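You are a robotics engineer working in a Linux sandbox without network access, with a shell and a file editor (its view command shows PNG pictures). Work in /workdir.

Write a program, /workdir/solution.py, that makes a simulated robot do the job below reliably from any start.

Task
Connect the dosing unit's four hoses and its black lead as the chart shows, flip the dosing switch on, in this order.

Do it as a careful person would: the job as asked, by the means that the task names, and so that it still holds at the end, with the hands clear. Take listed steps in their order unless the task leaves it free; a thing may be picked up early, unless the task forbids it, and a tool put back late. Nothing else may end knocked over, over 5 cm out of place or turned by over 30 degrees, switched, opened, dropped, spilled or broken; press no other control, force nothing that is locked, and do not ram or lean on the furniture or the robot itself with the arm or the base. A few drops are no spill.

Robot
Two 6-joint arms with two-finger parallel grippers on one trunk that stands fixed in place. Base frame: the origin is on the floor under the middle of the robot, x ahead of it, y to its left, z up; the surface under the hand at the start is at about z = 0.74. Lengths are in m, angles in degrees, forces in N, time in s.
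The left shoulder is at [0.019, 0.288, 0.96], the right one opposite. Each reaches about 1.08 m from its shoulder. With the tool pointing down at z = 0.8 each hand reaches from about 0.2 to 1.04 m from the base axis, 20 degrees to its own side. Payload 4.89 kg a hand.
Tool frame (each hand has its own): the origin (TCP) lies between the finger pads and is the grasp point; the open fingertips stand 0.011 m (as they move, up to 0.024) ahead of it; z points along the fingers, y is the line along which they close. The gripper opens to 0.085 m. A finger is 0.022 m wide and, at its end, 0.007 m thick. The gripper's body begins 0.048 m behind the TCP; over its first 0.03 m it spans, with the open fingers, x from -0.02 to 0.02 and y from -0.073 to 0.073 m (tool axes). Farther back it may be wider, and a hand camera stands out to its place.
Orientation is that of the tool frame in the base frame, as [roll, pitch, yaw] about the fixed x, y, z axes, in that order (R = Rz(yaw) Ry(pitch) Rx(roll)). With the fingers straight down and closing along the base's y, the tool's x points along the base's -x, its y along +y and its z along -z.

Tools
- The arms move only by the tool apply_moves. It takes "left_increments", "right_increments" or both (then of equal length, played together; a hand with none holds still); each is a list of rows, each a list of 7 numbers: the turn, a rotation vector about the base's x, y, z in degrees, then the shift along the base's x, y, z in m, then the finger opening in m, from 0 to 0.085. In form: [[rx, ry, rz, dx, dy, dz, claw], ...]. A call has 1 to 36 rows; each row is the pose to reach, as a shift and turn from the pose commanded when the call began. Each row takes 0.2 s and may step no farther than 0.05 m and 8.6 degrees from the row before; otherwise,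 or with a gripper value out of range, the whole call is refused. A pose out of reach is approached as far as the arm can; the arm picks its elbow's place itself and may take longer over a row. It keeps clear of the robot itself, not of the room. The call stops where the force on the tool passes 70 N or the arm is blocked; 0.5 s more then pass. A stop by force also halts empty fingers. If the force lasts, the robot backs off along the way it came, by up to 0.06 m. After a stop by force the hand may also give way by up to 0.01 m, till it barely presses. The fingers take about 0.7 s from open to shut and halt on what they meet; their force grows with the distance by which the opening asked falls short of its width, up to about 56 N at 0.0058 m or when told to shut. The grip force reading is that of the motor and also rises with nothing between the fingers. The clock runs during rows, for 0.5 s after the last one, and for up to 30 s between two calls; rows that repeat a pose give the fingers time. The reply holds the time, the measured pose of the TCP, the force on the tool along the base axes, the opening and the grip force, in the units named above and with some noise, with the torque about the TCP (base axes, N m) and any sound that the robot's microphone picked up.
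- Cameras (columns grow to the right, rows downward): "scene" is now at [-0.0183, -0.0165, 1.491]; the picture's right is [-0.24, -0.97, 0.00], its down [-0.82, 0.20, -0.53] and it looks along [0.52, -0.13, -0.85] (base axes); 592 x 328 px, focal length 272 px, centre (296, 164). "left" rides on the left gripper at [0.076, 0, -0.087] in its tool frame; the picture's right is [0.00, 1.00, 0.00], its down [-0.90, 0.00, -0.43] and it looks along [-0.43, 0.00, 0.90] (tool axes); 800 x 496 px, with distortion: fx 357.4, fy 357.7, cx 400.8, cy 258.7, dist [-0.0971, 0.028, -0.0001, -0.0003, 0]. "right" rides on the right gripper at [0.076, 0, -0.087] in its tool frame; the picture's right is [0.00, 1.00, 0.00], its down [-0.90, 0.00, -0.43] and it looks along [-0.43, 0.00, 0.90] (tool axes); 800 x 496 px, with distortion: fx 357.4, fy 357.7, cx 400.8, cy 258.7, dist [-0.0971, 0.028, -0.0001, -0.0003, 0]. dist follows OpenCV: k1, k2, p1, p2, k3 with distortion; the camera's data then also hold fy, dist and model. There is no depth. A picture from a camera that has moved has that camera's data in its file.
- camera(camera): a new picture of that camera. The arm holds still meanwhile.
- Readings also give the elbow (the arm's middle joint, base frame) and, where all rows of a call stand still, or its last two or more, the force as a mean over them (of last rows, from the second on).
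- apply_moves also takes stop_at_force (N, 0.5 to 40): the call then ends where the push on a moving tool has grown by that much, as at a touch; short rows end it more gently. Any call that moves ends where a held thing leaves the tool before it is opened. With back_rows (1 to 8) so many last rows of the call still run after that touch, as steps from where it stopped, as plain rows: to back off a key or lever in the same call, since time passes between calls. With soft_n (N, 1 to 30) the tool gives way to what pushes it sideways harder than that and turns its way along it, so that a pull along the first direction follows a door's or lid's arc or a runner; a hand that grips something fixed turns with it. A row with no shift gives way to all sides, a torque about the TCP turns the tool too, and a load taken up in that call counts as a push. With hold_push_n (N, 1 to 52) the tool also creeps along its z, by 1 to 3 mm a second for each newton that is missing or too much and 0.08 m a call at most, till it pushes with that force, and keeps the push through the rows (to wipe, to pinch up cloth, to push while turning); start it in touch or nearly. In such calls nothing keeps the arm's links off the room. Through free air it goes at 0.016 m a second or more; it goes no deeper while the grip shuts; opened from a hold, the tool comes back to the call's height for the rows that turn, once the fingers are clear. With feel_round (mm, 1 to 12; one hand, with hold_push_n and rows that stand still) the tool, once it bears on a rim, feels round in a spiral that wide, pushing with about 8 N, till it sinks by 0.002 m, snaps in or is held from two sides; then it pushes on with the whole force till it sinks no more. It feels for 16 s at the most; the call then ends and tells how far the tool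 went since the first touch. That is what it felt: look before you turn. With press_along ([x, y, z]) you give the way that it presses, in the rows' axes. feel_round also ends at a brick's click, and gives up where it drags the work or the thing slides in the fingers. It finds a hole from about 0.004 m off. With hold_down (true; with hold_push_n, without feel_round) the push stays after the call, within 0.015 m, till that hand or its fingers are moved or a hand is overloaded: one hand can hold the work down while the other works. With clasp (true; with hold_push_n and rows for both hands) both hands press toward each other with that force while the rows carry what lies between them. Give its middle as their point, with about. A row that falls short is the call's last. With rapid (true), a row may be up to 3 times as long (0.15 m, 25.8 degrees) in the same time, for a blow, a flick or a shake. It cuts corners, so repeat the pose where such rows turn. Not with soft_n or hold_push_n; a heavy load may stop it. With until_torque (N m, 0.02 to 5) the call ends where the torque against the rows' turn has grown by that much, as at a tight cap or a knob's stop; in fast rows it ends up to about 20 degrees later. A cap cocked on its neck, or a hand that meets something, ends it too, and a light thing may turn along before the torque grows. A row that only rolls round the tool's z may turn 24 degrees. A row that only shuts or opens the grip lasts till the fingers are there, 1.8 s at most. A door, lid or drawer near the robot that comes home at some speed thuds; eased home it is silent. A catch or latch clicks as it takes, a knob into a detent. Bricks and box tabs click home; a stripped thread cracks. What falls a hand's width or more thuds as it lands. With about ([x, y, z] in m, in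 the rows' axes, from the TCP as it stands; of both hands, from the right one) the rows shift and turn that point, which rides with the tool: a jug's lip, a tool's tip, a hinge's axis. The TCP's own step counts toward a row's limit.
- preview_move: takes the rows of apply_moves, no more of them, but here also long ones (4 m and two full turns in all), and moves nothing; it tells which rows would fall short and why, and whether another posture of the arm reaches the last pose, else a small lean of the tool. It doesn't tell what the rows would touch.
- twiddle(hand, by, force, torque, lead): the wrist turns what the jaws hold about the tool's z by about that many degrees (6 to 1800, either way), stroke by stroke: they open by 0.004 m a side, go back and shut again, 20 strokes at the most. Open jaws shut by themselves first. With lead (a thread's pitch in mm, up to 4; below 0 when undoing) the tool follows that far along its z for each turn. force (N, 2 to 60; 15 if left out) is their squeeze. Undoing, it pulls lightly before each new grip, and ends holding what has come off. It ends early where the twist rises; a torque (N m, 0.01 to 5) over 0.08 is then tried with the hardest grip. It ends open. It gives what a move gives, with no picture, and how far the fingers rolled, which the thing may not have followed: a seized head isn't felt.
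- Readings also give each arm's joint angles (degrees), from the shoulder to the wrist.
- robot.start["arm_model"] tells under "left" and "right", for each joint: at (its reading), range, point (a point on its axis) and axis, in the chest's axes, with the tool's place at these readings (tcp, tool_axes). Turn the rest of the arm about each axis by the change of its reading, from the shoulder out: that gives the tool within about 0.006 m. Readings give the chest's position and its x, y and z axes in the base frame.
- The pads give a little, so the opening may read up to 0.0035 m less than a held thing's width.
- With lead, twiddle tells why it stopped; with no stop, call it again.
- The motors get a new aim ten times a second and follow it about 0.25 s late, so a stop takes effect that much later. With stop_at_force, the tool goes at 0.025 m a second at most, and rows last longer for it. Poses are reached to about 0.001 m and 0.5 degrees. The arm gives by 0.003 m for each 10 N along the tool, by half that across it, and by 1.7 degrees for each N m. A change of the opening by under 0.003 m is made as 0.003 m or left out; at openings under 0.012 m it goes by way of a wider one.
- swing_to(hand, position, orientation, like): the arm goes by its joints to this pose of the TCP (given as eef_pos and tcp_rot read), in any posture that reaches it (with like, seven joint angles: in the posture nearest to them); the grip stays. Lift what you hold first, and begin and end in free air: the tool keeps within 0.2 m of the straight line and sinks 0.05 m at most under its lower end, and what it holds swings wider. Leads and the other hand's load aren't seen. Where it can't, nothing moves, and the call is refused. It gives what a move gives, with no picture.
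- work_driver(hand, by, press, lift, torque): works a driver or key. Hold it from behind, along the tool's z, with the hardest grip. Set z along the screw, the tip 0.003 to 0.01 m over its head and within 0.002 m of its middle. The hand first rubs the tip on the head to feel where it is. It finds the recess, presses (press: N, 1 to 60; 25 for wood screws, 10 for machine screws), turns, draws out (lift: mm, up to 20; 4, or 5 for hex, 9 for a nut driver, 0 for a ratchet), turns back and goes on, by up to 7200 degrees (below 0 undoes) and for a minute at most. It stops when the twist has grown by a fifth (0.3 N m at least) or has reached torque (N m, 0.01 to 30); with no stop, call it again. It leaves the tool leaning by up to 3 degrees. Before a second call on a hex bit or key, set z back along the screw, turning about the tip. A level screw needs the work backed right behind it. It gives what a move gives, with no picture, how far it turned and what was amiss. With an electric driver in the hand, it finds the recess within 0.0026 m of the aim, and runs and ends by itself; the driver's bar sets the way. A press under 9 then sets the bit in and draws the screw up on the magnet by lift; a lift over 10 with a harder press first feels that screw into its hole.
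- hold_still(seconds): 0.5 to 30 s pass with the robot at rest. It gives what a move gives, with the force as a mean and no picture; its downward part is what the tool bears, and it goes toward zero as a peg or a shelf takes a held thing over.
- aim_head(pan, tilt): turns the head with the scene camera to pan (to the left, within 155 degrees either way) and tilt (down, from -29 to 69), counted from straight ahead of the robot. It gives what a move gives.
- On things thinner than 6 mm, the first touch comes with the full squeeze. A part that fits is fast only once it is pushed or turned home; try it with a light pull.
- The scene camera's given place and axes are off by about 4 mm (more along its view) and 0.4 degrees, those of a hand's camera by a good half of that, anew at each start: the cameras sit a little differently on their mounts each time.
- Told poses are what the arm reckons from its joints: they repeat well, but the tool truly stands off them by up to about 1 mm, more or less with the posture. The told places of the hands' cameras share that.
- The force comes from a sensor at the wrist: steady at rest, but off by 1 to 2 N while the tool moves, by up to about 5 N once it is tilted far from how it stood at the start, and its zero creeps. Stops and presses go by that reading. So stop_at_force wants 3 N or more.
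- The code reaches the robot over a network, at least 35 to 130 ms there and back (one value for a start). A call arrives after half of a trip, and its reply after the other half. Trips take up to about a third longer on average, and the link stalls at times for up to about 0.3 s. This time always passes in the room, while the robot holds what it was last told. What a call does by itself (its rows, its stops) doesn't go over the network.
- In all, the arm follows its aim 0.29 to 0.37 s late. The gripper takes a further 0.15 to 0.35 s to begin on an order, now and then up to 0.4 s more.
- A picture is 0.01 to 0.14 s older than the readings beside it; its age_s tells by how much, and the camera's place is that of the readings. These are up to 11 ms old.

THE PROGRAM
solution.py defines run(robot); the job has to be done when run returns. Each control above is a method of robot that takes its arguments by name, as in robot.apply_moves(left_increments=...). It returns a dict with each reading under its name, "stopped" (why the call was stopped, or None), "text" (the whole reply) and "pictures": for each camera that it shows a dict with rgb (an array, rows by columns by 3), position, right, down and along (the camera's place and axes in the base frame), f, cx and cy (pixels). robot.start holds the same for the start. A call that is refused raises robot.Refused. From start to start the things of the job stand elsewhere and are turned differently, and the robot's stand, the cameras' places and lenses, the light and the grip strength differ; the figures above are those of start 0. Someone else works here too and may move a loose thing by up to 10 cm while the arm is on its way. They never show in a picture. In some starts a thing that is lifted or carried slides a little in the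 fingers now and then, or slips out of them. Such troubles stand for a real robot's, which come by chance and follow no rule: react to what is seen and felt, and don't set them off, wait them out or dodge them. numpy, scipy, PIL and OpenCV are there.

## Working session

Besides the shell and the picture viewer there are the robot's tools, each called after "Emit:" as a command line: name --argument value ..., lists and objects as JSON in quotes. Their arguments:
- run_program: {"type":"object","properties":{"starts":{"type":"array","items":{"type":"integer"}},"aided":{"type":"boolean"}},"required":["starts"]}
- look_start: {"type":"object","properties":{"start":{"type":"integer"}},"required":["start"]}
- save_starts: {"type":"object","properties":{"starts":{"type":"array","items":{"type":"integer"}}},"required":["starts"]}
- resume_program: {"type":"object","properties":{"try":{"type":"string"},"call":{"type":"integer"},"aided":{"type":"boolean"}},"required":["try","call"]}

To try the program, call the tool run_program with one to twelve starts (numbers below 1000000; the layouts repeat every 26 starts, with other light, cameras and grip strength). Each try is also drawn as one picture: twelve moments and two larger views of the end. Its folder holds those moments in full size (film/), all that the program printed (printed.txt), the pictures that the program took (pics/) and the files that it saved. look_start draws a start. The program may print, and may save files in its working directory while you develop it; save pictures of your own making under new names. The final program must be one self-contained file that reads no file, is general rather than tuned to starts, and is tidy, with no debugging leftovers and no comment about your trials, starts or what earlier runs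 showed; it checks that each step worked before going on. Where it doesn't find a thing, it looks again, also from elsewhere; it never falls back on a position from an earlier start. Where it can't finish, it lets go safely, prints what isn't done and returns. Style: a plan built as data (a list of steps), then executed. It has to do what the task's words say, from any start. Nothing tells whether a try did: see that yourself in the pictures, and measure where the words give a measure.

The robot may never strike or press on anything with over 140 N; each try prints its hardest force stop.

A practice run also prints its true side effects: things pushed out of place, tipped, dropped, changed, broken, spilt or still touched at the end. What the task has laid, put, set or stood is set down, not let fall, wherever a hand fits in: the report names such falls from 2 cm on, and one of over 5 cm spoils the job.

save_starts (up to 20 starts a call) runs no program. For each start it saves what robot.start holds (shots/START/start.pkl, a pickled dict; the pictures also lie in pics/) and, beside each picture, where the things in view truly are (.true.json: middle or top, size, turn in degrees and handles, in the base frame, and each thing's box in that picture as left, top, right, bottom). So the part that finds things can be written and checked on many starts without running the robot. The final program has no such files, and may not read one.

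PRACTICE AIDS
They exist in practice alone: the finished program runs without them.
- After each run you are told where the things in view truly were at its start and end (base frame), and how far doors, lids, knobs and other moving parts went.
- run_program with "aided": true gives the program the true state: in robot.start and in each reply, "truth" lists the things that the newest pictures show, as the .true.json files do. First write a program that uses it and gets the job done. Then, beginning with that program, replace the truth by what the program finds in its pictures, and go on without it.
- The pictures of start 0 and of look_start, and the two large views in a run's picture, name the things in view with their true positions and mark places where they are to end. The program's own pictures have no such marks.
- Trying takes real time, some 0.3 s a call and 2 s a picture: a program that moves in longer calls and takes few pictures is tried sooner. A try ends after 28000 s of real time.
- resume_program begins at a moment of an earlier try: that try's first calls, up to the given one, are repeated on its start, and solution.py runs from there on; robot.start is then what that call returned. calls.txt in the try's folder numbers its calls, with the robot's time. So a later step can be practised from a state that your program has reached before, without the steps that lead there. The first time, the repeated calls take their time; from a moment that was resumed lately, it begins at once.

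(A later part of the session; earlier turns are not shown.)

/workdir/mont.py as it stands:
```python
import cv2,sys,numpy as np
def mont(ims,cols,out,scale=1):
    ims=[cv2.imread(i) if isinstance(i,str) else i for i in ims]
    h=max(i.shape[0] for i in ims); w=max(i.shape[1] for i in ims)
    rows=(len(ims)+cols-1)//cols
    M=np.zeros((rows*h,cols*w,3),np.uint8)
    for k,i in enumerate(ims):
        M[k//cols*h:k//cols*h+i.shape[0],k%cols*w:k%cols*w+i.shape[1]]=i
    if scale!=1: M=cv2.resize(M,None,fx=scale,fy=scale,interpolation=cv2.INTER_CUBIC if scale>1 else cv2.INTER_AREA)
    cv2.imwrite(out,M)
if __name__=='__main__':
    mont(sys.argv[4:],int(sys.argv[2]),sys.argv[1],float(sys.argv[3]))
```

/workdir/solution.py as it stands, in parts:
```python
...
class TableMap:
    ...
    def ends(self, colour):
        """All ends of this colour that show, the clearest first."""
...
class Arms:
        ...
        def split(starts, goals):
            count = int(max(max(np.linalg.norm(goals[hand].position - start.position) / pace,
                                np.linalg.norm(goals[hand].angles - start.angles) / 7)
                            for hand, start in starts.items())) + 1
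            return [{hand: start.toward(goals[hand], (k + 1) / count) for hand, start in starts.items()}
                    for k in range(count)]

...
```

Emit:
run_program --starts '[136,137,138,139,140,141,142,143,144,145,146,147]'

```text
start 136: the program ran to its end; ended at 752 s after 440 calls; force stops 0; side effects: none; picture: runs/050_start136/film.png
truly, at the start (base frame, m): red hose middle [0.453, 0.128, 0.744]; red coupling middle [0.427, 0.36, 0.748], turned 7.0 degrees; red coupling middle [0.479, -0.105, 0.748], turned -174.0 degrees; blue hose middle [0.332, 0.047, 0.744]; blue coupling middle [0.31, 0.279, 0.748], turned 17.0 degrees; blue coupling middle [0.342, -0.186, 0.748], turned 9.0 degrees; red hose middle [0.305, -0.091, 0.744]; red coupling middle [0.272, 0.14, 0.748], turned -171.0 degrees; red coupling middle [0.319, -0.324, 0.748], turned 11.0 degrees; blue hose middle [0.387, 0.018, 0.744]; blue coupling middle [0.396, 0.252, 0.748], turned -2.0 degrees; blue coupling middle [0.379, -0.215, 0.748], turned 178.0 degrees; black lead middle [0.261, -0.039, 0.744]; black plug middle [0.26, 0.202, 0.748], turned 5.0 degrees; black plug middle [0.26, -0.281, 0.748], turned 2.0 degrees; dosing switch middle [0.566, -0.114, 0.857], turned to 0.0 degrees (shut 0.0, open 90.0)
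truly, at the end (base frame, m): red hose middle [0.378, 0.201, 0.763]; red coupling middle [0.494, 0.295, 0.785], turned -84.0 degrees; red coupling middle [0.492, 0.095, 0.784], turned -94.0 degrees; blue hose middle [0.381, -0.16, 0.763]; blue coupling middle [0.493, -0.058, 0.784], turned 77.0 degrees; blue coupling middle [0.493, -0.26, 0.785], turned 76.0 degrees; red hose middle [0.386, -0.082, 0.762]; red coupling middle [0.493, 0.047, 0.785], turned -84.0 degrees; red coupling middle [0.493, -0.205, 0.785], turned -91.0 degrees; blue hose middle [0.38, 0.098, 0.763]; blue coupling middle [0.494, 0.195, 0.784], turned 75.0 degrees; blue coupling middle [0.493, -0.01, 0.785], turned -91.0 degrees; black lead middle [0.379, -0.215, 0.763]; black plug middle [0.501, -0.114, 0.785], turned -87.0 degrees; black plug middle [0.5, -0.315, 0.785], turned -91.0 degrees; dosing switch middle [0.565, -0.113, 0.857], turned to 90.0 degrees (shut 0.0, open 90.0)
truly, parts that move: dosing switch turns from 0 (shut) to 90 (open) degrees: 0 at the start, 0 to 90 on the way, 90 at the end
The hoses and the lead are connected and the dosing switch is on.

start 137: the program ran to its end; ended at 810 s after 443 calls; force stops 0; side effects: none; picture: runs/050_start137/film.png
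truly, at the start (base frame, m): red hose middle [0.434, 0.031, 0.744]; red coupling middle [0.409, 0.263, 0.748], turned 14.0 degrees; red coupling middle [0.457, -0.202, 0.748], turned -174.0 degrees; blue hose middle [0.329, 0.05, 0.744]; blue coupling middle [0.314, 0.283, 0.748], turned 4.0 degrees; blue coupling middle [0.343, -0.183, 0.748], turned 11.0 degrees; red hose middle [0.283, 0.025, 0.744]; red coupling middle [0.272, 0.258, 0.748], turned 4.0 degrees; red coupling middle [0.287, -0.209, 0.748], turned 177.0 degrees; blue hose middle [0.377, -0.054, 0.744]; blue coupling middle [0.359, 0.179, 0.748], turned 18.0 degrees; blue coupling middle [0.368, -0.287, 0.748], turned 174.0 degrees; black lead middle [0.309, -0.102, 0.744]; black plug middle [0.305, 0.139, 0.748], turned 177.0 degrees; black plug middle [0.321, -0.344, 0.748], turned 2.0 degrees; dosing switch middle [0.566, -0.114, 0.857], turned to 0.0 degrees (shut 0.0, open 90.0)
truly, at the end (base frame, m): red hose middle [0.378, 0.199, 0.763]; red coupling middle [0.494, 0.295, 0.784], turned -81.0 degrees; red coupling middle [0.492, 0.095, 0.785], turned 108.0 degrees; blue hose middle [0.38, -0.162, 0.761]; blue coupling middle [0.493, -0.058, 0.784], turned -73.0 degrees; blue coupling middle [0.493, -0.26, 0.785], turned 118.0 degrees; red hose middle [0.386, -0.08, 0.761]; red coupling middle [0.493, 0.047, 0.785], turned 46.0 degrees; red coupling middle [0.493, -0.205, 0.785], turned -93.0 degrees; blue hose middle [0.38, 0.096, 0.762]; blue coupling middle [0.494, 0.194, 0.785], turned -83.0 degrees; blue coupling middle [0.493, -0.01, 0.785], turned -94.0 degrees; black lead middle [0.379, -0.216, 0.763]; black plug middle [0.501, -0.114, 0.785], turned -88.0 degrees; black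 plug middle [0.501, -0.315, 0.785], turned -92.0 degrees; dosing switch middle [0.565, -0.113, 0.857], turned to 90.0 degrees (shut 0.0, open 90.0)
truly, parts that move: dosing switch turns from 0 (shut) to 90 (open) degrees: 0 at the start, 0 to 90 on the way, 90 at the end
The hoses and the lead are connected and the dosing switch is on.

start 138: the program ran to its end; ended at 785 s after 443 calls; force stops 0; side effects: none; picture: runs/050_start138/film.png
truly, at the start (base frame, m): red hose middle [0.537, 0.131, 0.745]; red coupling middle [0.516, 0.363, 0.748], turned -177.0 degrees; red coupling middle [0.582, -0.098, 0.749], turned 6.0 degrees; blue hose middle [0.555, 0.009, 0.744]; blue coupling middle [0.564, 0.243, 0.748], turned -1.0 degrees; blue coupling middle [0.544, -0.224, 0.748], turned 2.0 degrees; red hose middle [0.431, 0.046, 0.744]; red coupling middle [0.426, 0.279, 0.748], turned 2.0 degrees; red coupling middle [0.438, -0.188, 0.748], turned -179.0 degrees; blue hose middle [0.471, -0.105, 0.744]; blue coupling middle [0.504, 0.126, 0.748], turned -8.0 degrees; blue coupling middle [0.438, -0.336, 0.748], turned 171.0 degrees; black lead middle [0.379, -0.057, 0.744]; black plug middle [0.386, 0.185, 0.748], turned 178.0 degrees; black plug middle [0.371, -0.298, 0.748], turned -2.0 degrees; dosing switch middle [0.666, -0.114, 0.857], turned to 0.0 degrees (shut 0.0, open 90.0)
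truly, at the end (base frame, m): red hose middle [0.479, 0.201, 0.764]; red coupling middle [0.594, 0.296, 0.785], turned -39.0 degrees; red coupling middle [0.593, 0.095, 0.785], turned -103.0 degrees; blue hose middle [0.481, 0.092, 0.762]; blue coupling middle [0.594, 0.195, 0.785], turned -84.0 degrees; blue coupling middle [0.593, -0.01, 0.785], turned -95.0 degrees; red hose middle [0.486, -0.08, 0.761]; red coupling middle [0.593, 0.047, 0.785], turned -78.0 degrees; red coupling middle [0.593, -0.205, 0.785], turned -98.0 degrees; blue hose middle [0.48, -0.154, 0.762]; blue coupling middle [0.593, -0.058, 0.785], turned -68.0 degrees; blue coupling middle [0.593, -0.26, 0.785], turned 98.0 degrees; black lead middle [0.48, -0.215, 0.764]; black plug middle [0.601, -0.114, 0.785], turned 88.0 degrees; black plug middle [0.601, -0.315, 0.785], turned -160.0 degrees; dosing switch middle [0.665, -0.113, 0.857], turned to 89.5 degrees (shut 0.0, open 90.0)
truly, parts that move: dosing switch turns from 0 (shut) to 90 (open) degrees: 0 at the start, 0 to 89.5 on the way, 89.5 at the end
The hoses and the lead are connected and the dosing switch is on.

start 139: the program ran to its end; ended at 872 s after 463 calls; force stops 0; side effects: none; picture: runs/050_start139/film.png
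truly, at the start (base frame, m): red hose middle [0.498, 0.072, 0.747]; red coupling middle [0.52, 0.304, 0.749], turned -18.0 degrees; red coupling middle [0.467, -0.159, 0.749], turned -179.0 degrees; blue hose middle [0.517, 0.145, 0.744]; blue coupling middle [0.499, 0.378, 0.748], turned 6.0 degrees; blue coupling middle [0.53, -0.088, 0.748], turned 175.0 degrees; red hose middle [0.373, 0.023, 0.744]; red coupling middle [0.378, 0.256, 0.748], turned -1.0 degrees; red coupling middle [0.384, -0.209, 0.748], turned -174.0 degrees; blue hose middle [0.479, -0.004, 0.744]; blue coupling middle [0.458, 0.228, 0.748], turned 5.0 degrees; blue coupling middle [0.501, -0.237, 0.748], turned -176.0 degrees; black lead middle [0.347, -0.05, 0.744]; black plug middle [0.333, 0.191, 0.748], turned -177.0 degrees; black plug middle [0.361, -0.291, 0.748], turned 6.0 degrees; dosing switch middle [0.616, -0.064, 0.857], turned to 0.0 degrees (shut 0.0, open 90.0)
truly, at the end (base frame, m): red hose middle [0.436, -0.024, 0.763]; red coupling middle [0.543, 0.097, 0.785], turned -88.0 degrees; red coupling middle [0.543, -0.155, 0.785], turned -93.0 degrees; blue hose middle [0.43, -0.11, 0.764]; blue coupling middle [0.543, -0.008, 0.785], turned -84.0 degrees; blue coupling middle [0.543, -0.21, 0.785], turned -91.0 degrees; red hose middle [0.428, 0.242, 0.764]; red coupling middle [0.543, 0.345, 0.784], turned -82.0 degrees; red coupling middle [0.543, 0.145, 0.785], turned -91.0 degrees; blue hose middle [0.43, 0.145, 0.762]; blue coupling middle [0.544, 0.244, 0.784], turned -86.0 degrees; blue coupling middle [0.543, 0.04, 0.785], turned -94.0 degrees; black lead middle [0.429, -0.165, 0.764]; black plug middle [0.551, -0.064, 0.785], turned -87.0 degrees; black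 plug middle [0.551, -0.265, 0.785], turned -91.0 degrees; dosing switch middle [0.615, -0.063, 0.857], turned to 90.0 degrees (shut 0.0, open 90.0)
truly, parts that move: dosing switch turns from 0 (shut) to 90 (open) degrees: 0 at the start, 0 to 90 on the way, 90 at the end
The hoses and the lead are connected and the dosing switch is on.

start 140: the program ran to its end; ended at 872 s after 484 calls; force stops 0; side effects: none; picture: runs/050_start140/film.png
truly, at the start (base frame, m): red hose middle [0.387, 0.008, 0.744]; red coupling middle [0.386, 0.242, 0.748], turned 0.0 degrees; red coupling middle [0.376, -0.225, 0.748], turned 175.0 degrees; blue hose middle [0.351, 0.107, 0.745]; blue coupling middle [0.353, 0.34, 0.748], turned 1.0 degrees; blue coupling middle [0.324, -0.124, 0.749], turned 173.0 degrees; red hose middle [0.335, -0.107, 0.744]; red coupling middle [0.313, 0.125, 0.748], turned 7.0 degrees; red coupling middle [0.359, -0.339, 0.748], turned -175.0 degrees; blue hose middle [0.427, -0.071, 0.744]; blue coupling middle [0.397, 0.161, 0.748], turned -174.0 degrees; blue coupling middle [0.458, -0.302, 0.748], turned -174.0 degrees; black lead middle [0.254, -0.09, 0.744]; black plug middle [0.255, 0.151, 0.748], turned 180.0 degrees; black plug middle [0.253, -0.332, 0.748], turned 0.0 degrees; dosing switch middle [0.566, -0.114, 0.857], turned to 0.0 degrees (shut 0.0, open 90.0)
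truly, at the end (base frame, m): red hose middle [0.379, 0.2, 0.763]; red coupling middle [0.494, 0.296, 0.784], turned -73.0 degrees; red coupling middle [0.493, 0.095, 0.785], turned -89.0 degrees; blue hose middle [0.38, -0.162, 0.762]; blue coupling middle [0.493, -0.058, 0.785], turned -88.0 degrees; blue coupling middle [0.493, -0.26, 0.785], turned -94.0 degrees; red hose middle [0.386, -0.081, 0.762]; red coupling middle [0.493, 0.047, 0.785], turned -87.0 degrees; red coupling middle [0.493, -0.205, 0.785], turned -92.0 degrees; blue hose middle [0.38, 0.096, 0.762]; blue coupling middle [0.494, 0.194, 0.784], turned -85.0 degrees; blue coupling middle [0.493, -0.01, 0.785], turned -92.0 degrees; black lead middle [0.379, -0.215, 0.764]; black plug middle [0.501, -0.114, 0.785], turned -88.0 degrees; black plug middle [0.501, -0.315, 0.785], turned -93.0 degrees; dosing switch middle [0.565, -0.113, 0.857], turned to 90.0 degrees (shut 0.0, open 90.0)
truly, parts that move: dosing switch turns from 0 (shut) to 90 (open) degrees: 0 at the start, 0 to 90 on the way, 90 at the end
Trying again, since a move ended early (stopped in row 5 (left hand): the held thing left the tool; the commanded pose is now the measured one).
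The hoses and the lead are connected and the dosing switch is on.

start 141: the program ran to its end; ended at 716 s after 414 calls; force stops 0; side effects: none; picture: runs/050_start141/film.png
truly, at the start (base frame, m): red hose middle [0.445, 0.172, 0.745]; red coupling middle [0.448, 0.406, 0.749], turned -180.0 degrees; red coupling middle [0.426, -0.06, 0.749], turned -55.0 degrees; blue hose middle [0.422, 0.074, 0.746]; blue coupling middle [0.346, 0.296, 0.749], turned -88.0 degrees; blue coupling middle [0.489, -0.149, 0.748], turned 17.0 degrees; red hose middle [0.371, 0.11, 0.744]; red coupling middle [0.423, 0.337, 0.748], turned -15.0 degrees; red coupling middle [0.337, -0.121, 0.748], turned 172.0 degrees; blue hose middle [0.415, -0.055, 0.746]; blue coupling middle [0.477, 0.168, 0.749], turned -78.0 degrees; blue coupling middle [0.391, -0.286, 0.749], turned 178.0 degrees; black lead middle [0.263, 0.006, 0.744]; black plug middle [0.261, 0.247, 0.748], turned -180.0 degrees; black plug middle [0.264, -0.236, 0.748], turned 0.0 degrees; dosing switch middle [0.566, -0.064, 0.857], turned to 0.0 degrees (shut 0.0, open 90.0)
truly, at the end (base frame, m): red hose middle [0.379, 0.25, 0.763]; red coupling middle [0.494, 0.345, 0.784], turned -81.0 degrees; red coupling middle [0.493, 0.145, 0.785], turned -92.0 degrees; blue hose middle [0.381, 0.139, 0.763]; blue coupling middle [0.494, 0.244, 0.785], turned -87.0 degrees; blue coupling middle [0.493, 0.04, 0.785], turned -90.0 degrees; red hose middle [0.386, -0.03, 0.762]; red coupling middle [0.493, 0.097, 0.785], turned -64.0 degrees; red coupling middle [0.493, -0.155, 0.785], turned -92.0 degrees; blue hose middle [0.38, -0.105, 0.763]; blue coupling middle [0.493, -0.008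, 0.785], turned -89.0 degrees; blue coupling middle [0.493, -0.21, 0.785], turned -81.0 degrees; black lead middle [0.379, -0.165, 0.762]; black plug middle [0.501, -0.064, 0.785], turned -87.0 degrees; black plug middle [0.501, -0.265, 0.785], turned -93.0 degrees; dosing switch middle [0.565, -0.063, 0.857], turned to 90.0 degrees (shut 0.0, open 90.0)
truly, parts that move: dosing switch turns from 0 (shut) to 90 (open) degrees: 0 at the start, 0 to 90 on the way, 90 at the end
The hoses and the lead are connected and the dosing switch is on.

start 142: the program ran to its end; ended at 845 s after 442 calls; force stops 0; side effects: none; picture: runs/050_start142/film.png
truly, at the start (base frame, m): red hose middle [0.448, -0.045, 0.749]; red coupling middle [0.502, 0.182, 0.748], turned -15.0 degrees; red coupling middle [0.383, -0.27, 0.749], turned 164.0 degrees; blue hose middle [0.446, 0.078, 0.744]; blue coupling middle [0.485, 0.308, 0.748], turned -9.0 degrees; blue coupling middle [0.405, -0.152, 0.748], turned 161.0 degrees; red hose middle [0.387, -0.042, 0.744]; red coupling middle [0.428, 0.188, 0.748], turned -10.0 degrees; red coupling middle [0.346, -0.272, 0.748], turned 169.0 degrees; blue hose middle [0.467, -0.127, 0.745]; blue coupling middle [0.43, 0.104, 0.749], turned 0.0 degrees; blue coupling middle [0.487, -0.359, 0.748], turned -177.0 degrees; black lead middle [0.324, -0.122, 0.744]; black plug middle [0.335, 0.119, 0.748], turned 177.0 degrees; black plug middle [0.312, -0.363, 0.748], turned -3.0 degrees; dosing switch middle [0.616, -0.164, 0.857], turned to 0.0 degrees (shut 0.0, open 90.0)
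truly, at the end (base frame, m): red hose middle [0.429, 0.15, 0.763]; red coupling middle [0.544, 0.245, 0.784], turned 6.0 degrees; red coupling middle [0.543, 0.045, 0.785], turned -108.0 degrees; blue hose middle [0.431, -0.21, 0.762]; blue coupling middle [0.543, -0.108, 0.785], turned -86.0 degrees; blue coupling middle [0.543, -0.31, 0.784], turned -103.0 degrees; red hose middle [0.436, -0.131, 0.761]; red coupling middle [0.543, -0.003, 0.785], turned -83.0 degrees; red coupling middle [0.543, -0.255, 0.785], turned -93.0 degrees; blue hose middle [0.43, 0.044, 0.762]; blue coupling middle [0.544, 0.142, 0.785], turned -86.0 degrees; blue coupling middle [0.543, -0.06, 0.785], turned -93.0 degrees; black lead middle [0.43, -0.266, 0.763]; black plug middle [0.551, -0.164, 0.785], turned -87.0 degrees; black plug middle [0.551, -0.365, 0.785], turned -90.0 degrees; dosing switch middle [0.615, -0.163, 0.857], turned to 90.0 degrees (shut 0.0, open 90.0)
truly, parts that move: dosing switch turns from 0 (shut) to 90 (open) degrees: 0 at the start, 0 to 90 on the way, 90 at the end
The hoses and the lead are connected and the dosing switch is on.

start 143: the program ran to its end; ended at 798 s after 450 calls; force stops 0; side effects: none; picture: runs/050_start143/film.png
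truly, at the start (base frame, m): red hose middle [0.488, -0.062, 0.744]; red coupling middle [0.474, 0.171, 0.748], turned 4.0 degrees; red coupling middle [0.503, -0.296, 0.748], turned -177.0 degrees; blue hose middle [0.523, 0.033, 0.744]; blue coupling middle [0.524, 0.267, 0.748], turned 0.0 degrees; blue coupling middle [0.52, -0.2, 0.748], turned 9.0 degrees; red hose middle [0.368, -0.047, 0.744]; red coupling middle [0.319, 0.182, 0.748], turned 12.0 degrees; red coupling middle [0.417, -0.275, 0.748], turned -169.0 degrees; blue hose middle [0.463, -0.171, 0.744]; blue coupling middle [0.438, 0.062, 0.748], turned 6.0 degrees; blue coupling middle [0.488, -0.403, 0.748], turned -174.0 degrees; black lead middle [0.314, -0.189, 0.744]; black plug middle [0.321, 0.052, 0.748], turned 178.0 degrees; black plug middle [0.306, -0.43, 0.748], turned -2.0 degrees; dosing switch middle [0.616, -0.214, 0.857], turned to 0.0 degrees (shut 0.0, open 90.0)
truly, at the end (base frame, m): red hose middle [0.428, 0.1, 0.764]; red coupling middle [0.544, 0.195, 0.784], turned -87.0 degrees; red coupling middle [0.543, -0.005, 0.784], turned -94.0 degrees; blue hose middle [0.431, -0.009, 0.763]; blue coupling middle [0.544, 0.094, 0.785], turned -88.0 degrees; blue coupling middle [0.543, -0.11, 0.785], turned -91.0 degrees; red hose middle [0.436, -0.181, 0.761]; red coupling middle [0.543, -0.053, 0.784], turned -84.0 degrees; red coupling middle [0.543, -0.305, 0.785], turned -94.0 degrees; blue hose middle [0.429, -0.256, 0.761]; blue coupling middle [0.543, -0.158, 0.785], turned -85.0 degrees; blue coupling middle [0.543, -0.36, 0.784], turned -96.0 degrees; black lead middle [0.429, -0.317, 0.764]; black plug middle [0.551, -0.214, 0.785], turned -89.0 degrees;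 black plug middle [0.55, -0.415, 0.785], turned 89.0 degrees; dosing switch middle [0.615, -0.213, 0.857], turned to 89.2 degrees (shut 0.0, open 90.0)
truly, parts that move: dosing switch turns from 0 (shut) to 90 (open) degrees: 0 at the start, 0 to 89.2 on the way, 89.2 at the end
The hoses and the lead are connected and the dosing switch is on.

start 144: the program ran to its end; ended at 821 s after 444 calls; force stops 0; side effects: none; picture: runs/050_start144/film.png
truly, at the start (base frame, m): red hose middle [0.525, 0.069, 0.744]; red coupling middle [0.527, 0.303, 0.748], turned 0.0 degrees; red coupling middle [0.522, -0.164, 0.748], turned 179.0 degrees; blue hose middle [0.394, 0.03, 0.744]; blue coupling middle [0.387, 0.264, 0.748], turned 3.0 degrees; blue coupling middle [0.397, -0.203, 0.748], turned 9.0 degrees; red hose middle [0.481, -0.019, 0.744]; red coupling middle [0.456, 0.214, 0.748], turned 7.0 degrees; red coupling middle [0.507, -0.251, 0.748], turned -174.0 degrees; blue hose middle [0.449, -0.114, 0.744]; blue coupling middle [0.453, 0.12, 0.748], turned -1.0 degrees; blue coupling middle [0.446, -0.347, 0.748], turned 179.0 degrees; black lead middle [0.373, -0.06, 0.744]; black plug middle [0.364, 0.182, 0.748], turned -178.0 degrees; black plug middle [0.385, -0.301, 0.748], turned 4.0 degrees; dosing switch middle [0.616, -0.164, 0.857], turned to 0.0 degrees (shut 0.0, open 90.0)
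truly, at the end (base frame, m): red hose middle [0.429, 0.149, 0.764]; red coupling middle [0.544, 0.245, 0.784], turned -85.0 degrees; red coupling middle [0.543, 0.045, 0.785], turned -90.0 degrees; blue hose middle [0.43, 0.038, 0.762]; blue coupling middle [0.544, 0.144, 0.784], turned -86.0 degrees; blue coupling middle [0.543, -0.06, 0.785], turned -102.0 degrees; red hose middle [0.436, -0.13, 0.762]; red coupling middle [0.543, -0.003, 0.785], turned -87.0 degrees; red coupling middle [0.543, -0.255, 0.785], turned -92.0 degrees; blue hose middle [0.43, -0.205, 0.762]; blue coupling middle [0.543, -0.108, 0.785], turned -79.0 degrees; blue coupling middle [0.543, -0.31, 0.785], turned -93.0 degrees; black lead middle [0.429, -0.265, 0.763]; black plug middle [0.551, -0.164, 0.785], turned -88.0 degrees; black plug middle [0.551, -0.365, 0.785], turned -91.0 degrees; dosing switch middle [0.615, -0.163, 0.857], turned to 90.0 degrees (shut 0.0, open 90.0)
truly, parts that move: dosing switch turns from 0 (shut) to 90 (open) degrees: 0 at the start, 0 to 90 on the way, 90 at the end
The hoses and the lead are connected and the dosing switch is on.

start 145: the program ran to its end; ended at 869 s after 451 calls; force stops 0; side effects: none; picture: runs/050_start145/film.png
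truly, at the start (base frame, m): red hose middle [0.483, -0.084, 0.744]; red coupling middle [0.476, 0.15, 0.748], turned 171.0 degrees; red coupling middle [0.485, -0.317, 0.748], turned -1.0 degrees; blue hose middle [0.431, 0.056, 0.746]; blue coupling middle [0.365, 0.281, 0.748], turned -162.0 degrees; blue coupling middle [0.483, -0.171, 0.753], turned 17.0 degrees; red hose middle [0.383, -0.113, 0.744]; red coupling middle [0.402, 0.119, 0.748], turned -4.0 degrees; red coupling middle [0.365, -0.346, 0.748], turned 175.0 degrees; blue hose middle [0.47, -0.152, 0.744]; blue coupling middle [0.461, 0.082, 0.748], turned 4.0 degrees; blue coupling middle [0.472, -0.385, 0.748], turned 179.0 degrees; black lead middle [0.263, -0.136, 0.744]; black plug middle [0.263, 0.106, 0.748], turned 180.0 degrees; black plug middle [0.263, -0.377, 0.748], turned 0.0 degrees; dosing switch middle [0.566, -0.214, 0.857], turned to 0.0 degrees (shut 0.0, open 90.0)
truly, at the end (base frame, m): red hose middle [0.379, 0.098, 0.764]; red coupling middle [0.494, 0.195, 0.784], turned -87.0 degrees; red coupling middle [0.493, -0.005, 0.785], turned -107.0 degrees; blue hose middle [0.38, -0.262, 0.762]; blue coupling middle [0.493, -0.158, 0.785], turned -89.0 degrees; blue coupling middle [0.493, -0.36, 0.785], turned -141.0 degrees; red hose middle [0.386, -0.181, 0.762]; red coupling middle [0.493, -0.053, 0.785], turned -65.0 degrees; red coupling middle [0.493, -0.305, 0.785], turned 107.0 degrees; blue hose middle [0.38, -0.004, 0.763]; blue coupling middle [0.494, 0.093, 0.785], turned -85.0 degrees; blue coupling middle [0.493, -0.11, 0.785], turned -90.0 degrees; black lead middle [0.379, -0.316, 0.763]; black plug middle [0.501, -0.214, 0.785], turned -89.0 degrees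; black plug middle [0.501, -0.415, 0.785], turned -92.0 degrees; dosing switch middle [0.565, -0.213, 0.857], turned to 90.0 degrees (shut 0.0, open 90.0)
truly, parts that move: dosing switch turns from 0 (shut) to 90 (open) degrees: 0 at the start, 0 to 90 on the way, 90 at the end
The hoses and the lead are connected and the dosing switch is on.

start 146: the program ran to its end; ended at 800 s after 452 calls; force stops 0; side effects: none; picture: runs/050_start146/film.png
truly, at the start (base frame, m): red hose middle [0.448, -0.055, 0.744]; red coupling middle [0.423, 0.177, 0.748], turned 6.0 degrees; red coupling middle [0.473, -0.287, 0.748], turned -174.0 degrees; blue hose middle [0.373, -0.008, 0.744]; blue coupling middle [0.373, 0.225, 0.748], turned -1.0 degrees; blue coupling middle [0.376, -0.242, 0.748], turned 24.0 degrees; red hose middle [0.333, -0.099, 0.744]; red coupling middle [0.316, 0.134, 0.748], turned 5.0 degrees; red coupling middle [0.35, -0.331, 0.748], turned -176.0 degrees; blue hose middle [0.403, -0.08, 0.744]; blue coupling middle [0.383, 0.153, 0.748], turned 6.0 degrees; blue coupling middle [0.422, -0.313, 0.748], turned -176.0 degrees; black lead middle [0.283, -0.127, 0.744]; black plug middle [0.276, 0.115, 0.748], turned -179.0 degrees; black plug middle [0.289, -0.368, 0.748], turned 2.0 degrees; dosing switch middle [0.566, -0.164, 0.857], turned to 0.0 degrees (shut 0.0, open 90.0)
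truly, at the end (base frame, m): red hose middle [0.379, 0.153, 0.764]; red coupling middle [0.494, 0.246, 0.785], turned 62.0 degrees; red coupling middle [0.493, 0.046, 0.785], turned -93.0 degrees; blue hose middle [0.38, -0.21, 0.761]; blue coupling middle [0.493, -0.108, 0.784], turned -83.0 degrees; blue coupling middle [0.493, -0.31, 0.784], turned -100.0 degrees; red hose middle [0.386, -0.13, 0.761]; red coupling middle [0.492, -0.003, 0.784], turned 73.0 degrees; red coupling middle [0.493, -0.255, 0.785], turned -90.0 degrees; blue hose middle [0.38, 0.045, 0.762]; blue coupling middle [0.494, 0.144, 0.784], turned -87.0 degrees; blue coupling middle [0.493, -0.06, 0.784], turned -97.0 degrees; black lead middle [0.379, -0.265, 0.763]; black plug middle [0.501, -0.164, 0.785], turned -87.0 degrees; black plug middle [0.501, -0.365, 0.785], turned -94.0 degrees; dosing switch middle [0.565, -0.163, 0.857], turned to 90.0 degrees (shut 0.0, open 90.0)
truly, parts that move: dosing switch turns from 0 (shut) to 90 (open) degrees: 0 at the start, 0 to 90 on the way, 90 at the end
The hoses and the lead are connected and the dosing switch is on.

start 147: the program ran to its end; ended at 835 s after 447 calls; force stops 0; side effects: none; picture: runs/050_start147/film.png
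truly, at the start (base frame, m): red hose middle [0.585, 0.045, 0.744]; red coupling middle [0.578, 0.278, 0.748], turned 2.0 degrees; red coupling middle [0.591, -0.189, 0.748], turned -179.0 degrees; blue hose middle [0.513, 0.085, 0.744]; blue coupling middle [0.5, 0.318, 0.748], turned 4.0 degrees; blue coupling middle [0.525, -0.148, 0.748], turned 10.0 degrees; red hose middle [0.402, 0.089, 0.746]; red coupling middle [0.412, 0.322, 0.748], turned -2.0 degrees; red coupling middle [0.401, -0.145, 0.748], turned -179.0 degrees; blue hose middle [0.502, -0.041, 0.744]; blue coupling middle [0.488, 0.192, 0.748], turned 4.0 degrees; blue coupling middle [0.516, -0.274, 0.748], turned -177.0 degrees; black lead middle [0.421, -0.048, 0.744]; black plug middle [0.385, 0.191, 0.748], turned -171.0 degrees; black plug middle [0.456, -0.287, 0.748], turned 9.0 degrees; dosing switch middle [0.666, -0.114, 0.857], turned to 0.0 degrees (shut 0.0, open 90.0)
truly, at the end (base frame, m): red hose middle [0.479, 0.199, 0.764]; red coupling middle [0.594, 0.296, 0.785], turned -88.0 degrees; red coupling middle [0.592, 0.095, 0.785], turned 93.0 degrees; blue hose middle [0.481, 0.09, 0.762]; blue coupling middle [0.594, 0.194, 0.785], turned -88.0 degrees; blue coupling middle [0.593, -0.01, 0.785], turned -99.0 degrees; red hose middle [0.486, -0.081, 0.761]; red coupling middle [0.593, 0.047, 0.785], turned -54.0 degrees; red coupling middle [0.593, -0.205, 0.784], turned -95.0 degrees; blue hose middle [0.479, -0.155, 0.762]; blue coupling middle [0.593, -0.058, 0.785], turned -87.0 degrees; blue coupling middle [0.593, -0.26, 0.785], turned -91.0 degrees; black lead middle [0.479, -0.216, 0.764]; black plug middle [0.601, -0.114, 0.785], turned -86.0 degrees; black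 plug middle [0.601, -0.315, 0.785], turned -91.0 degrees; dosing switch middle [0.665, -0.113, 0.857], turned to 90.0 degrees (shut 0.0, open 90.0)
truly, parts that move: dosing switch turns from 0 (shut) to 90 (open) degrees: 0 at the start, 0 to 90 on the way, 90 at the end
The hoses and the lead are connected and the dosing switch is on.
```

Emit:
run_program --starts '[148,149]'

```text
start 148: the program ran to its end; ended at 836 s after 483 calls; force stops 0; side effects: none; picture: runs/051_start148/film.png
truly, at the start (base frame, m): red hose middle [0.582, 0.078, 0.744]; red coupling middle [0.578, 0.311, 0.748], turned 1.0 degrees; red coupling middle [0.586, -0.156, 0.748], turned -180.0 degrees; blue hose middle [0.432, 0.168, 0.744]; blue coupling middle [0.429, 0.401, 0.748], turned 1.0 degrees; blue coupling middle [0.433, -0.066, 0.748], turned 8.0 degrees; red hose middle [0.413, 0.048, 0.744]; red coupling middle [0.418, 0.282, 0.748], turned -1.0 degrees; red coupling middle [0.41, -0.185, 0.748], turned 178.0 degrees; blue hose middle [0.544, -0.075, 0.745]; blue coupling middle [0.591, 0.154, 0.749], turned -23.0 degrees; blue coupling middle [0.497, -0.304, 0.748], turned 169.0 degrees; black lead middle [0.361, 0.046, 0.744]; black plug middle [0.361, 0.288, 0.748], turned 180.0 degrees; black plug middle [0.361, -0.195, 0.748], turned 0.0 degrees; dosing switch middle [0.666, -0.064, 0.857], turned to 0.0 degrees (shut 0.0, open 90.0)
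truly, at the end (base frame, m): red hose middle [0.479, 0.25, 0.765]; red coupling middle [0.594, 0.345, 0.785], turned -88.0 degrees; red coupling middle [0.593, 0.145, 0.785], turned -91.0 degrees; blue hose middle [0.48, -0.111, 0.761]; blue coupling middle [0.593, -0.008, 0.785], turned -87.0 degrees; blue coupling middle [0.593, -0.21, 0.785], turned -100.0 degrees; red hose middle [0.486, -0.03, 0.762]; red coupling middle [0.593, 0.097, 0.785], turned 71.0 degrees; red coupling middle [0.593, -0.155, 0.784], turned -93.0 degrees; blue hose middle [0.48, 0.145, 0.763]; blue coupling middle [0.594, 0.244, 0.785], turned -87.0 degrees; blue coupling middle [0.593, 0.04, 0.785], turned -89.0 degrees; black lead middle [0.48, -0.166, 0.764]; black plug middle [0.601, -0.064, 0.785], turned 85.0 degrees; black plug middle [0.601, -0.265, 0.785], turned 93.0 degrees; dosing switch middle [0.665, -0.063, 0.857], turned to 90.0 degrees (shut 0.0, open 90.0)
truly, parts that move: dosing switch turns from 0 (shut) to 90 (open) degrees: 0 at the start, 0 to 90 on the way, 90 at the end
The hoses and the lead are connected and the dosing switch is on.

start 149: the program ran to its end; ended at 825 s after 472 calls; force stops 0; side effects: none; picture: runs/051_start149/film.png
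truly, at the start (base frame, m): red hose middle [0.51, 0.123, 0.744]; red coupling middle [0.5, 0.356, 0.748], turned 4.0 degrees; red coupling middle [0.519, -0.111, 0.748], turned -178.0 degrees; blue hose middle [0.371, 0.069, 0.744]; blue coupling middle [0.347, 0.302, 0.748], turned 8.0 degrees; blue coupling middle [0.383, -0.164, 0.748], turned 13.0 degrees; red hose middle [0.401, -0.052, 0.744]; red coupling middle [0.382, 0.181, 0.748], turned 6.0 degrees; red coupling middle [0.419, -0.285, 0.748], turned -178.0 degrees; blue hose middle [0.503, -0.077, 0.744]; blue coupling middle [0.514, 0.156, 0.749], turned -21.0 degrees; blue coupling middle [0.49, -0.31, 0.748], turned 176.0 degrees; black lead middle [0.313, -0.071, 0.744]; black plug middle [0.322, 0.17, 0.748], turned 178.0 degrees; black plug middle [0.303, -0.312, 0.748], turned -2.0 degrees; dosing switch middle [0.616, -0.114, 0.857], turned to 0.0 degrees (shut 0.0, open 90.0)
truly, at the end (base frame, m): red hose middle [0.429, 0.199, 0.764]; red coupling middle [0.544, 0.296, 0.784], turned -86.0 degrees; red coupling middle [0.543, 0.095, 0.785], turned -89.0 degrees; blue hose middle [0.43, -0.159, 0.761]; blue coupling middle [0.543, -0.058, 0.785], turned -87.0 degrees; blue coupling middle [0.543, -0.26, 0.785], turned -94.0 degrees; red hose middle [0.436, -0.08, 0.762]; red coupling middle [0.543, 0.047, 0.785], turned -86.0 degrees; red coupling middle [0.543, -0.205, 0.785], turned -93.0 degrees; blue hose middle [0.429, 0.094, 0.763]; blue coupling middle [0.543, 0.192, 0.784], turned -84.0 degrees; blue coupling middle [0.543, -0.01, 0.785], turned -89.0 degrees; black lead middle [0.429, -0.215, 0.762]; black plug middle [0.551, -0.114, 0.785], turned -87.0 degrees; black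 plug middle [0.551, -0.315, 0.785], turned -92.0 degrees; dosing switch middle [0.615, -0.113, 0.857], turned to 90.0 degrees (shut 0.0, open 90.0)
truly, parts that move: dosing switch turns from 0 (shut) to 90 (open) degrees: 0 at the start, 0 to 90 on the way, 90 at the end
The hoses and the lead are connected and the dosing switch is on.
```

```bash
cd /workdir && for d in runs/049_* runs/050_* runs/051_*; do cmp -s solution.py $d/solution.py || echo "differs $d"; done; ls -d runs/049_* runs/050_* runs/051_* | wc -l; grep -c "left the tool" runs/{049,050,051}_*/printed.txt | grep -v ":0"; echo; grep -c "in the way" runs/{049,050,051}_*/printed.txt | grep -v ":0"; grep -L "switch is on" runs/{049,050,051}_*/printed.txt; grep -nE "[^.]log\(|open\(|truth|Spy|import " solution.py; python3 - <<'EOF'
import cv2,glob
from mont import mont
ims=[]
for d in sorted(glob.glob('runs/049_*')+glob.glob('runs/05[01]_*'),key=lambda d:int(d.split('start')[1])):
    i=cv2.imread(sorted(glob.glob(d+'/film/*.png'))[-1]); h,w=i.shape[:2]
    i=cv2.resize(i[:int(h*0.85),int(w*0.25):int(w*0.8)],(340,290),interpolation=cv2.INTER_CUBIC)
    cv2.putText(i,d.split('start')[1],(4,280),0,0.7,(0,255,255),2); ims.append(i)
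mont(ims,6,'v/ends.png',1)
EOF
```

```text
26
runs/049_start124/printed.txt:1
runs/049_start127/printed.txt:1
runs/049_start128/printed.txt:1
runs/049_start129/printed.txt:1
runs/049_start133/printed.txt:1
runs/049_start135/printed.txt:1
runs/050_start140/printed.txt:1

runs/049_start124/printed.txt:2
runs/049_start133/printed.txt:2
2:from dataclasses import dataclass
4:import cv2
5:import numpy as np
6:from scipy.spatial.transform import Rotation
```

View /workdir/v/ends.png

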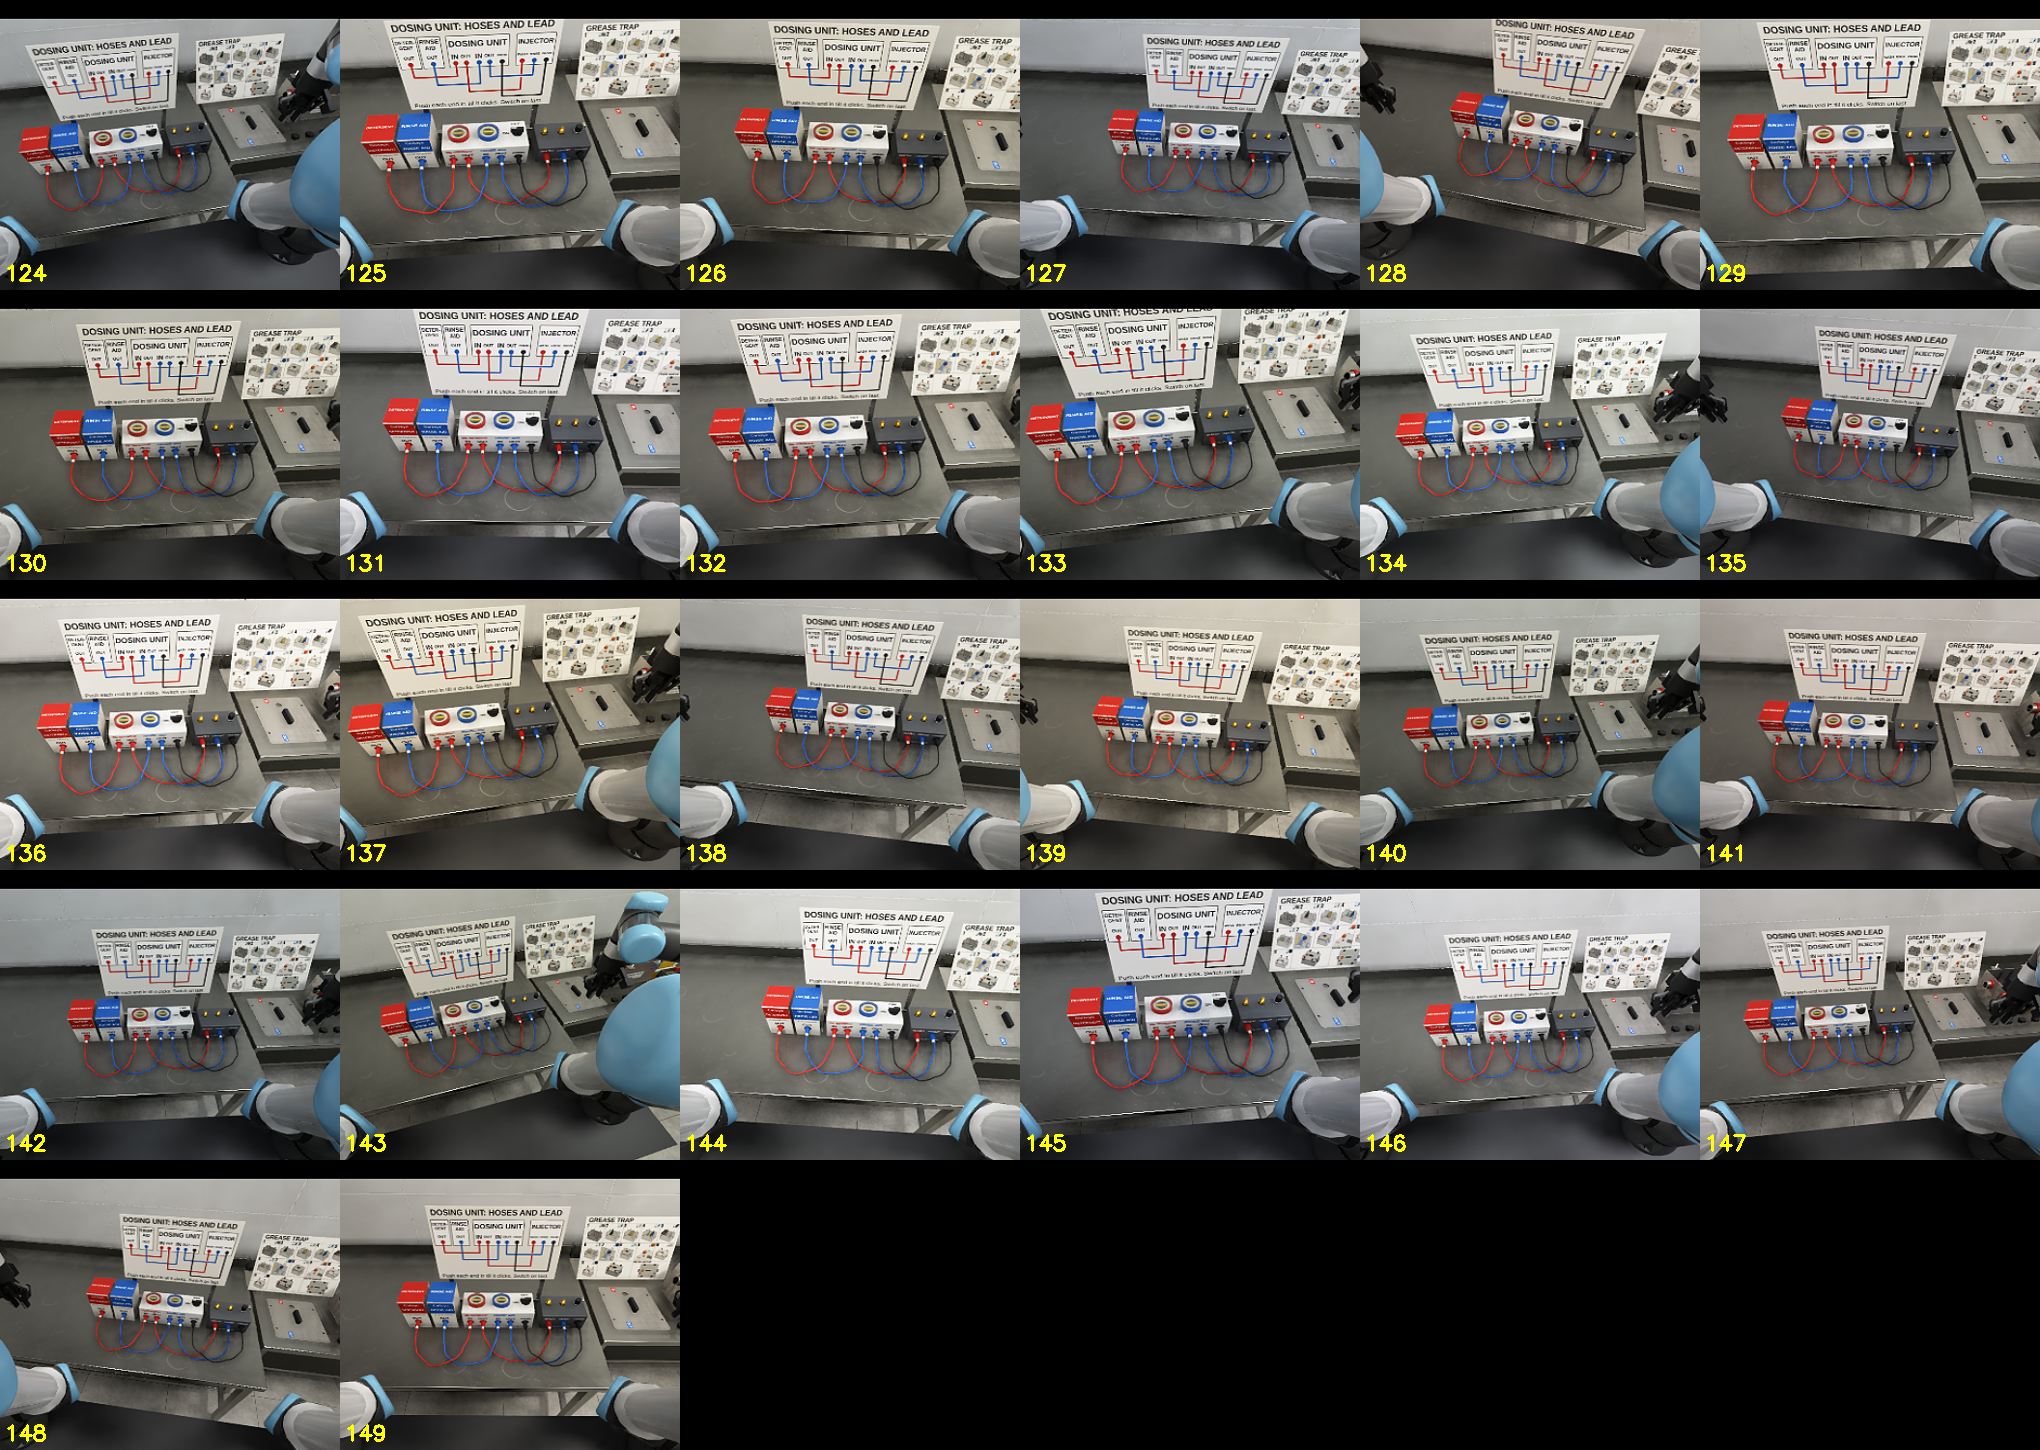

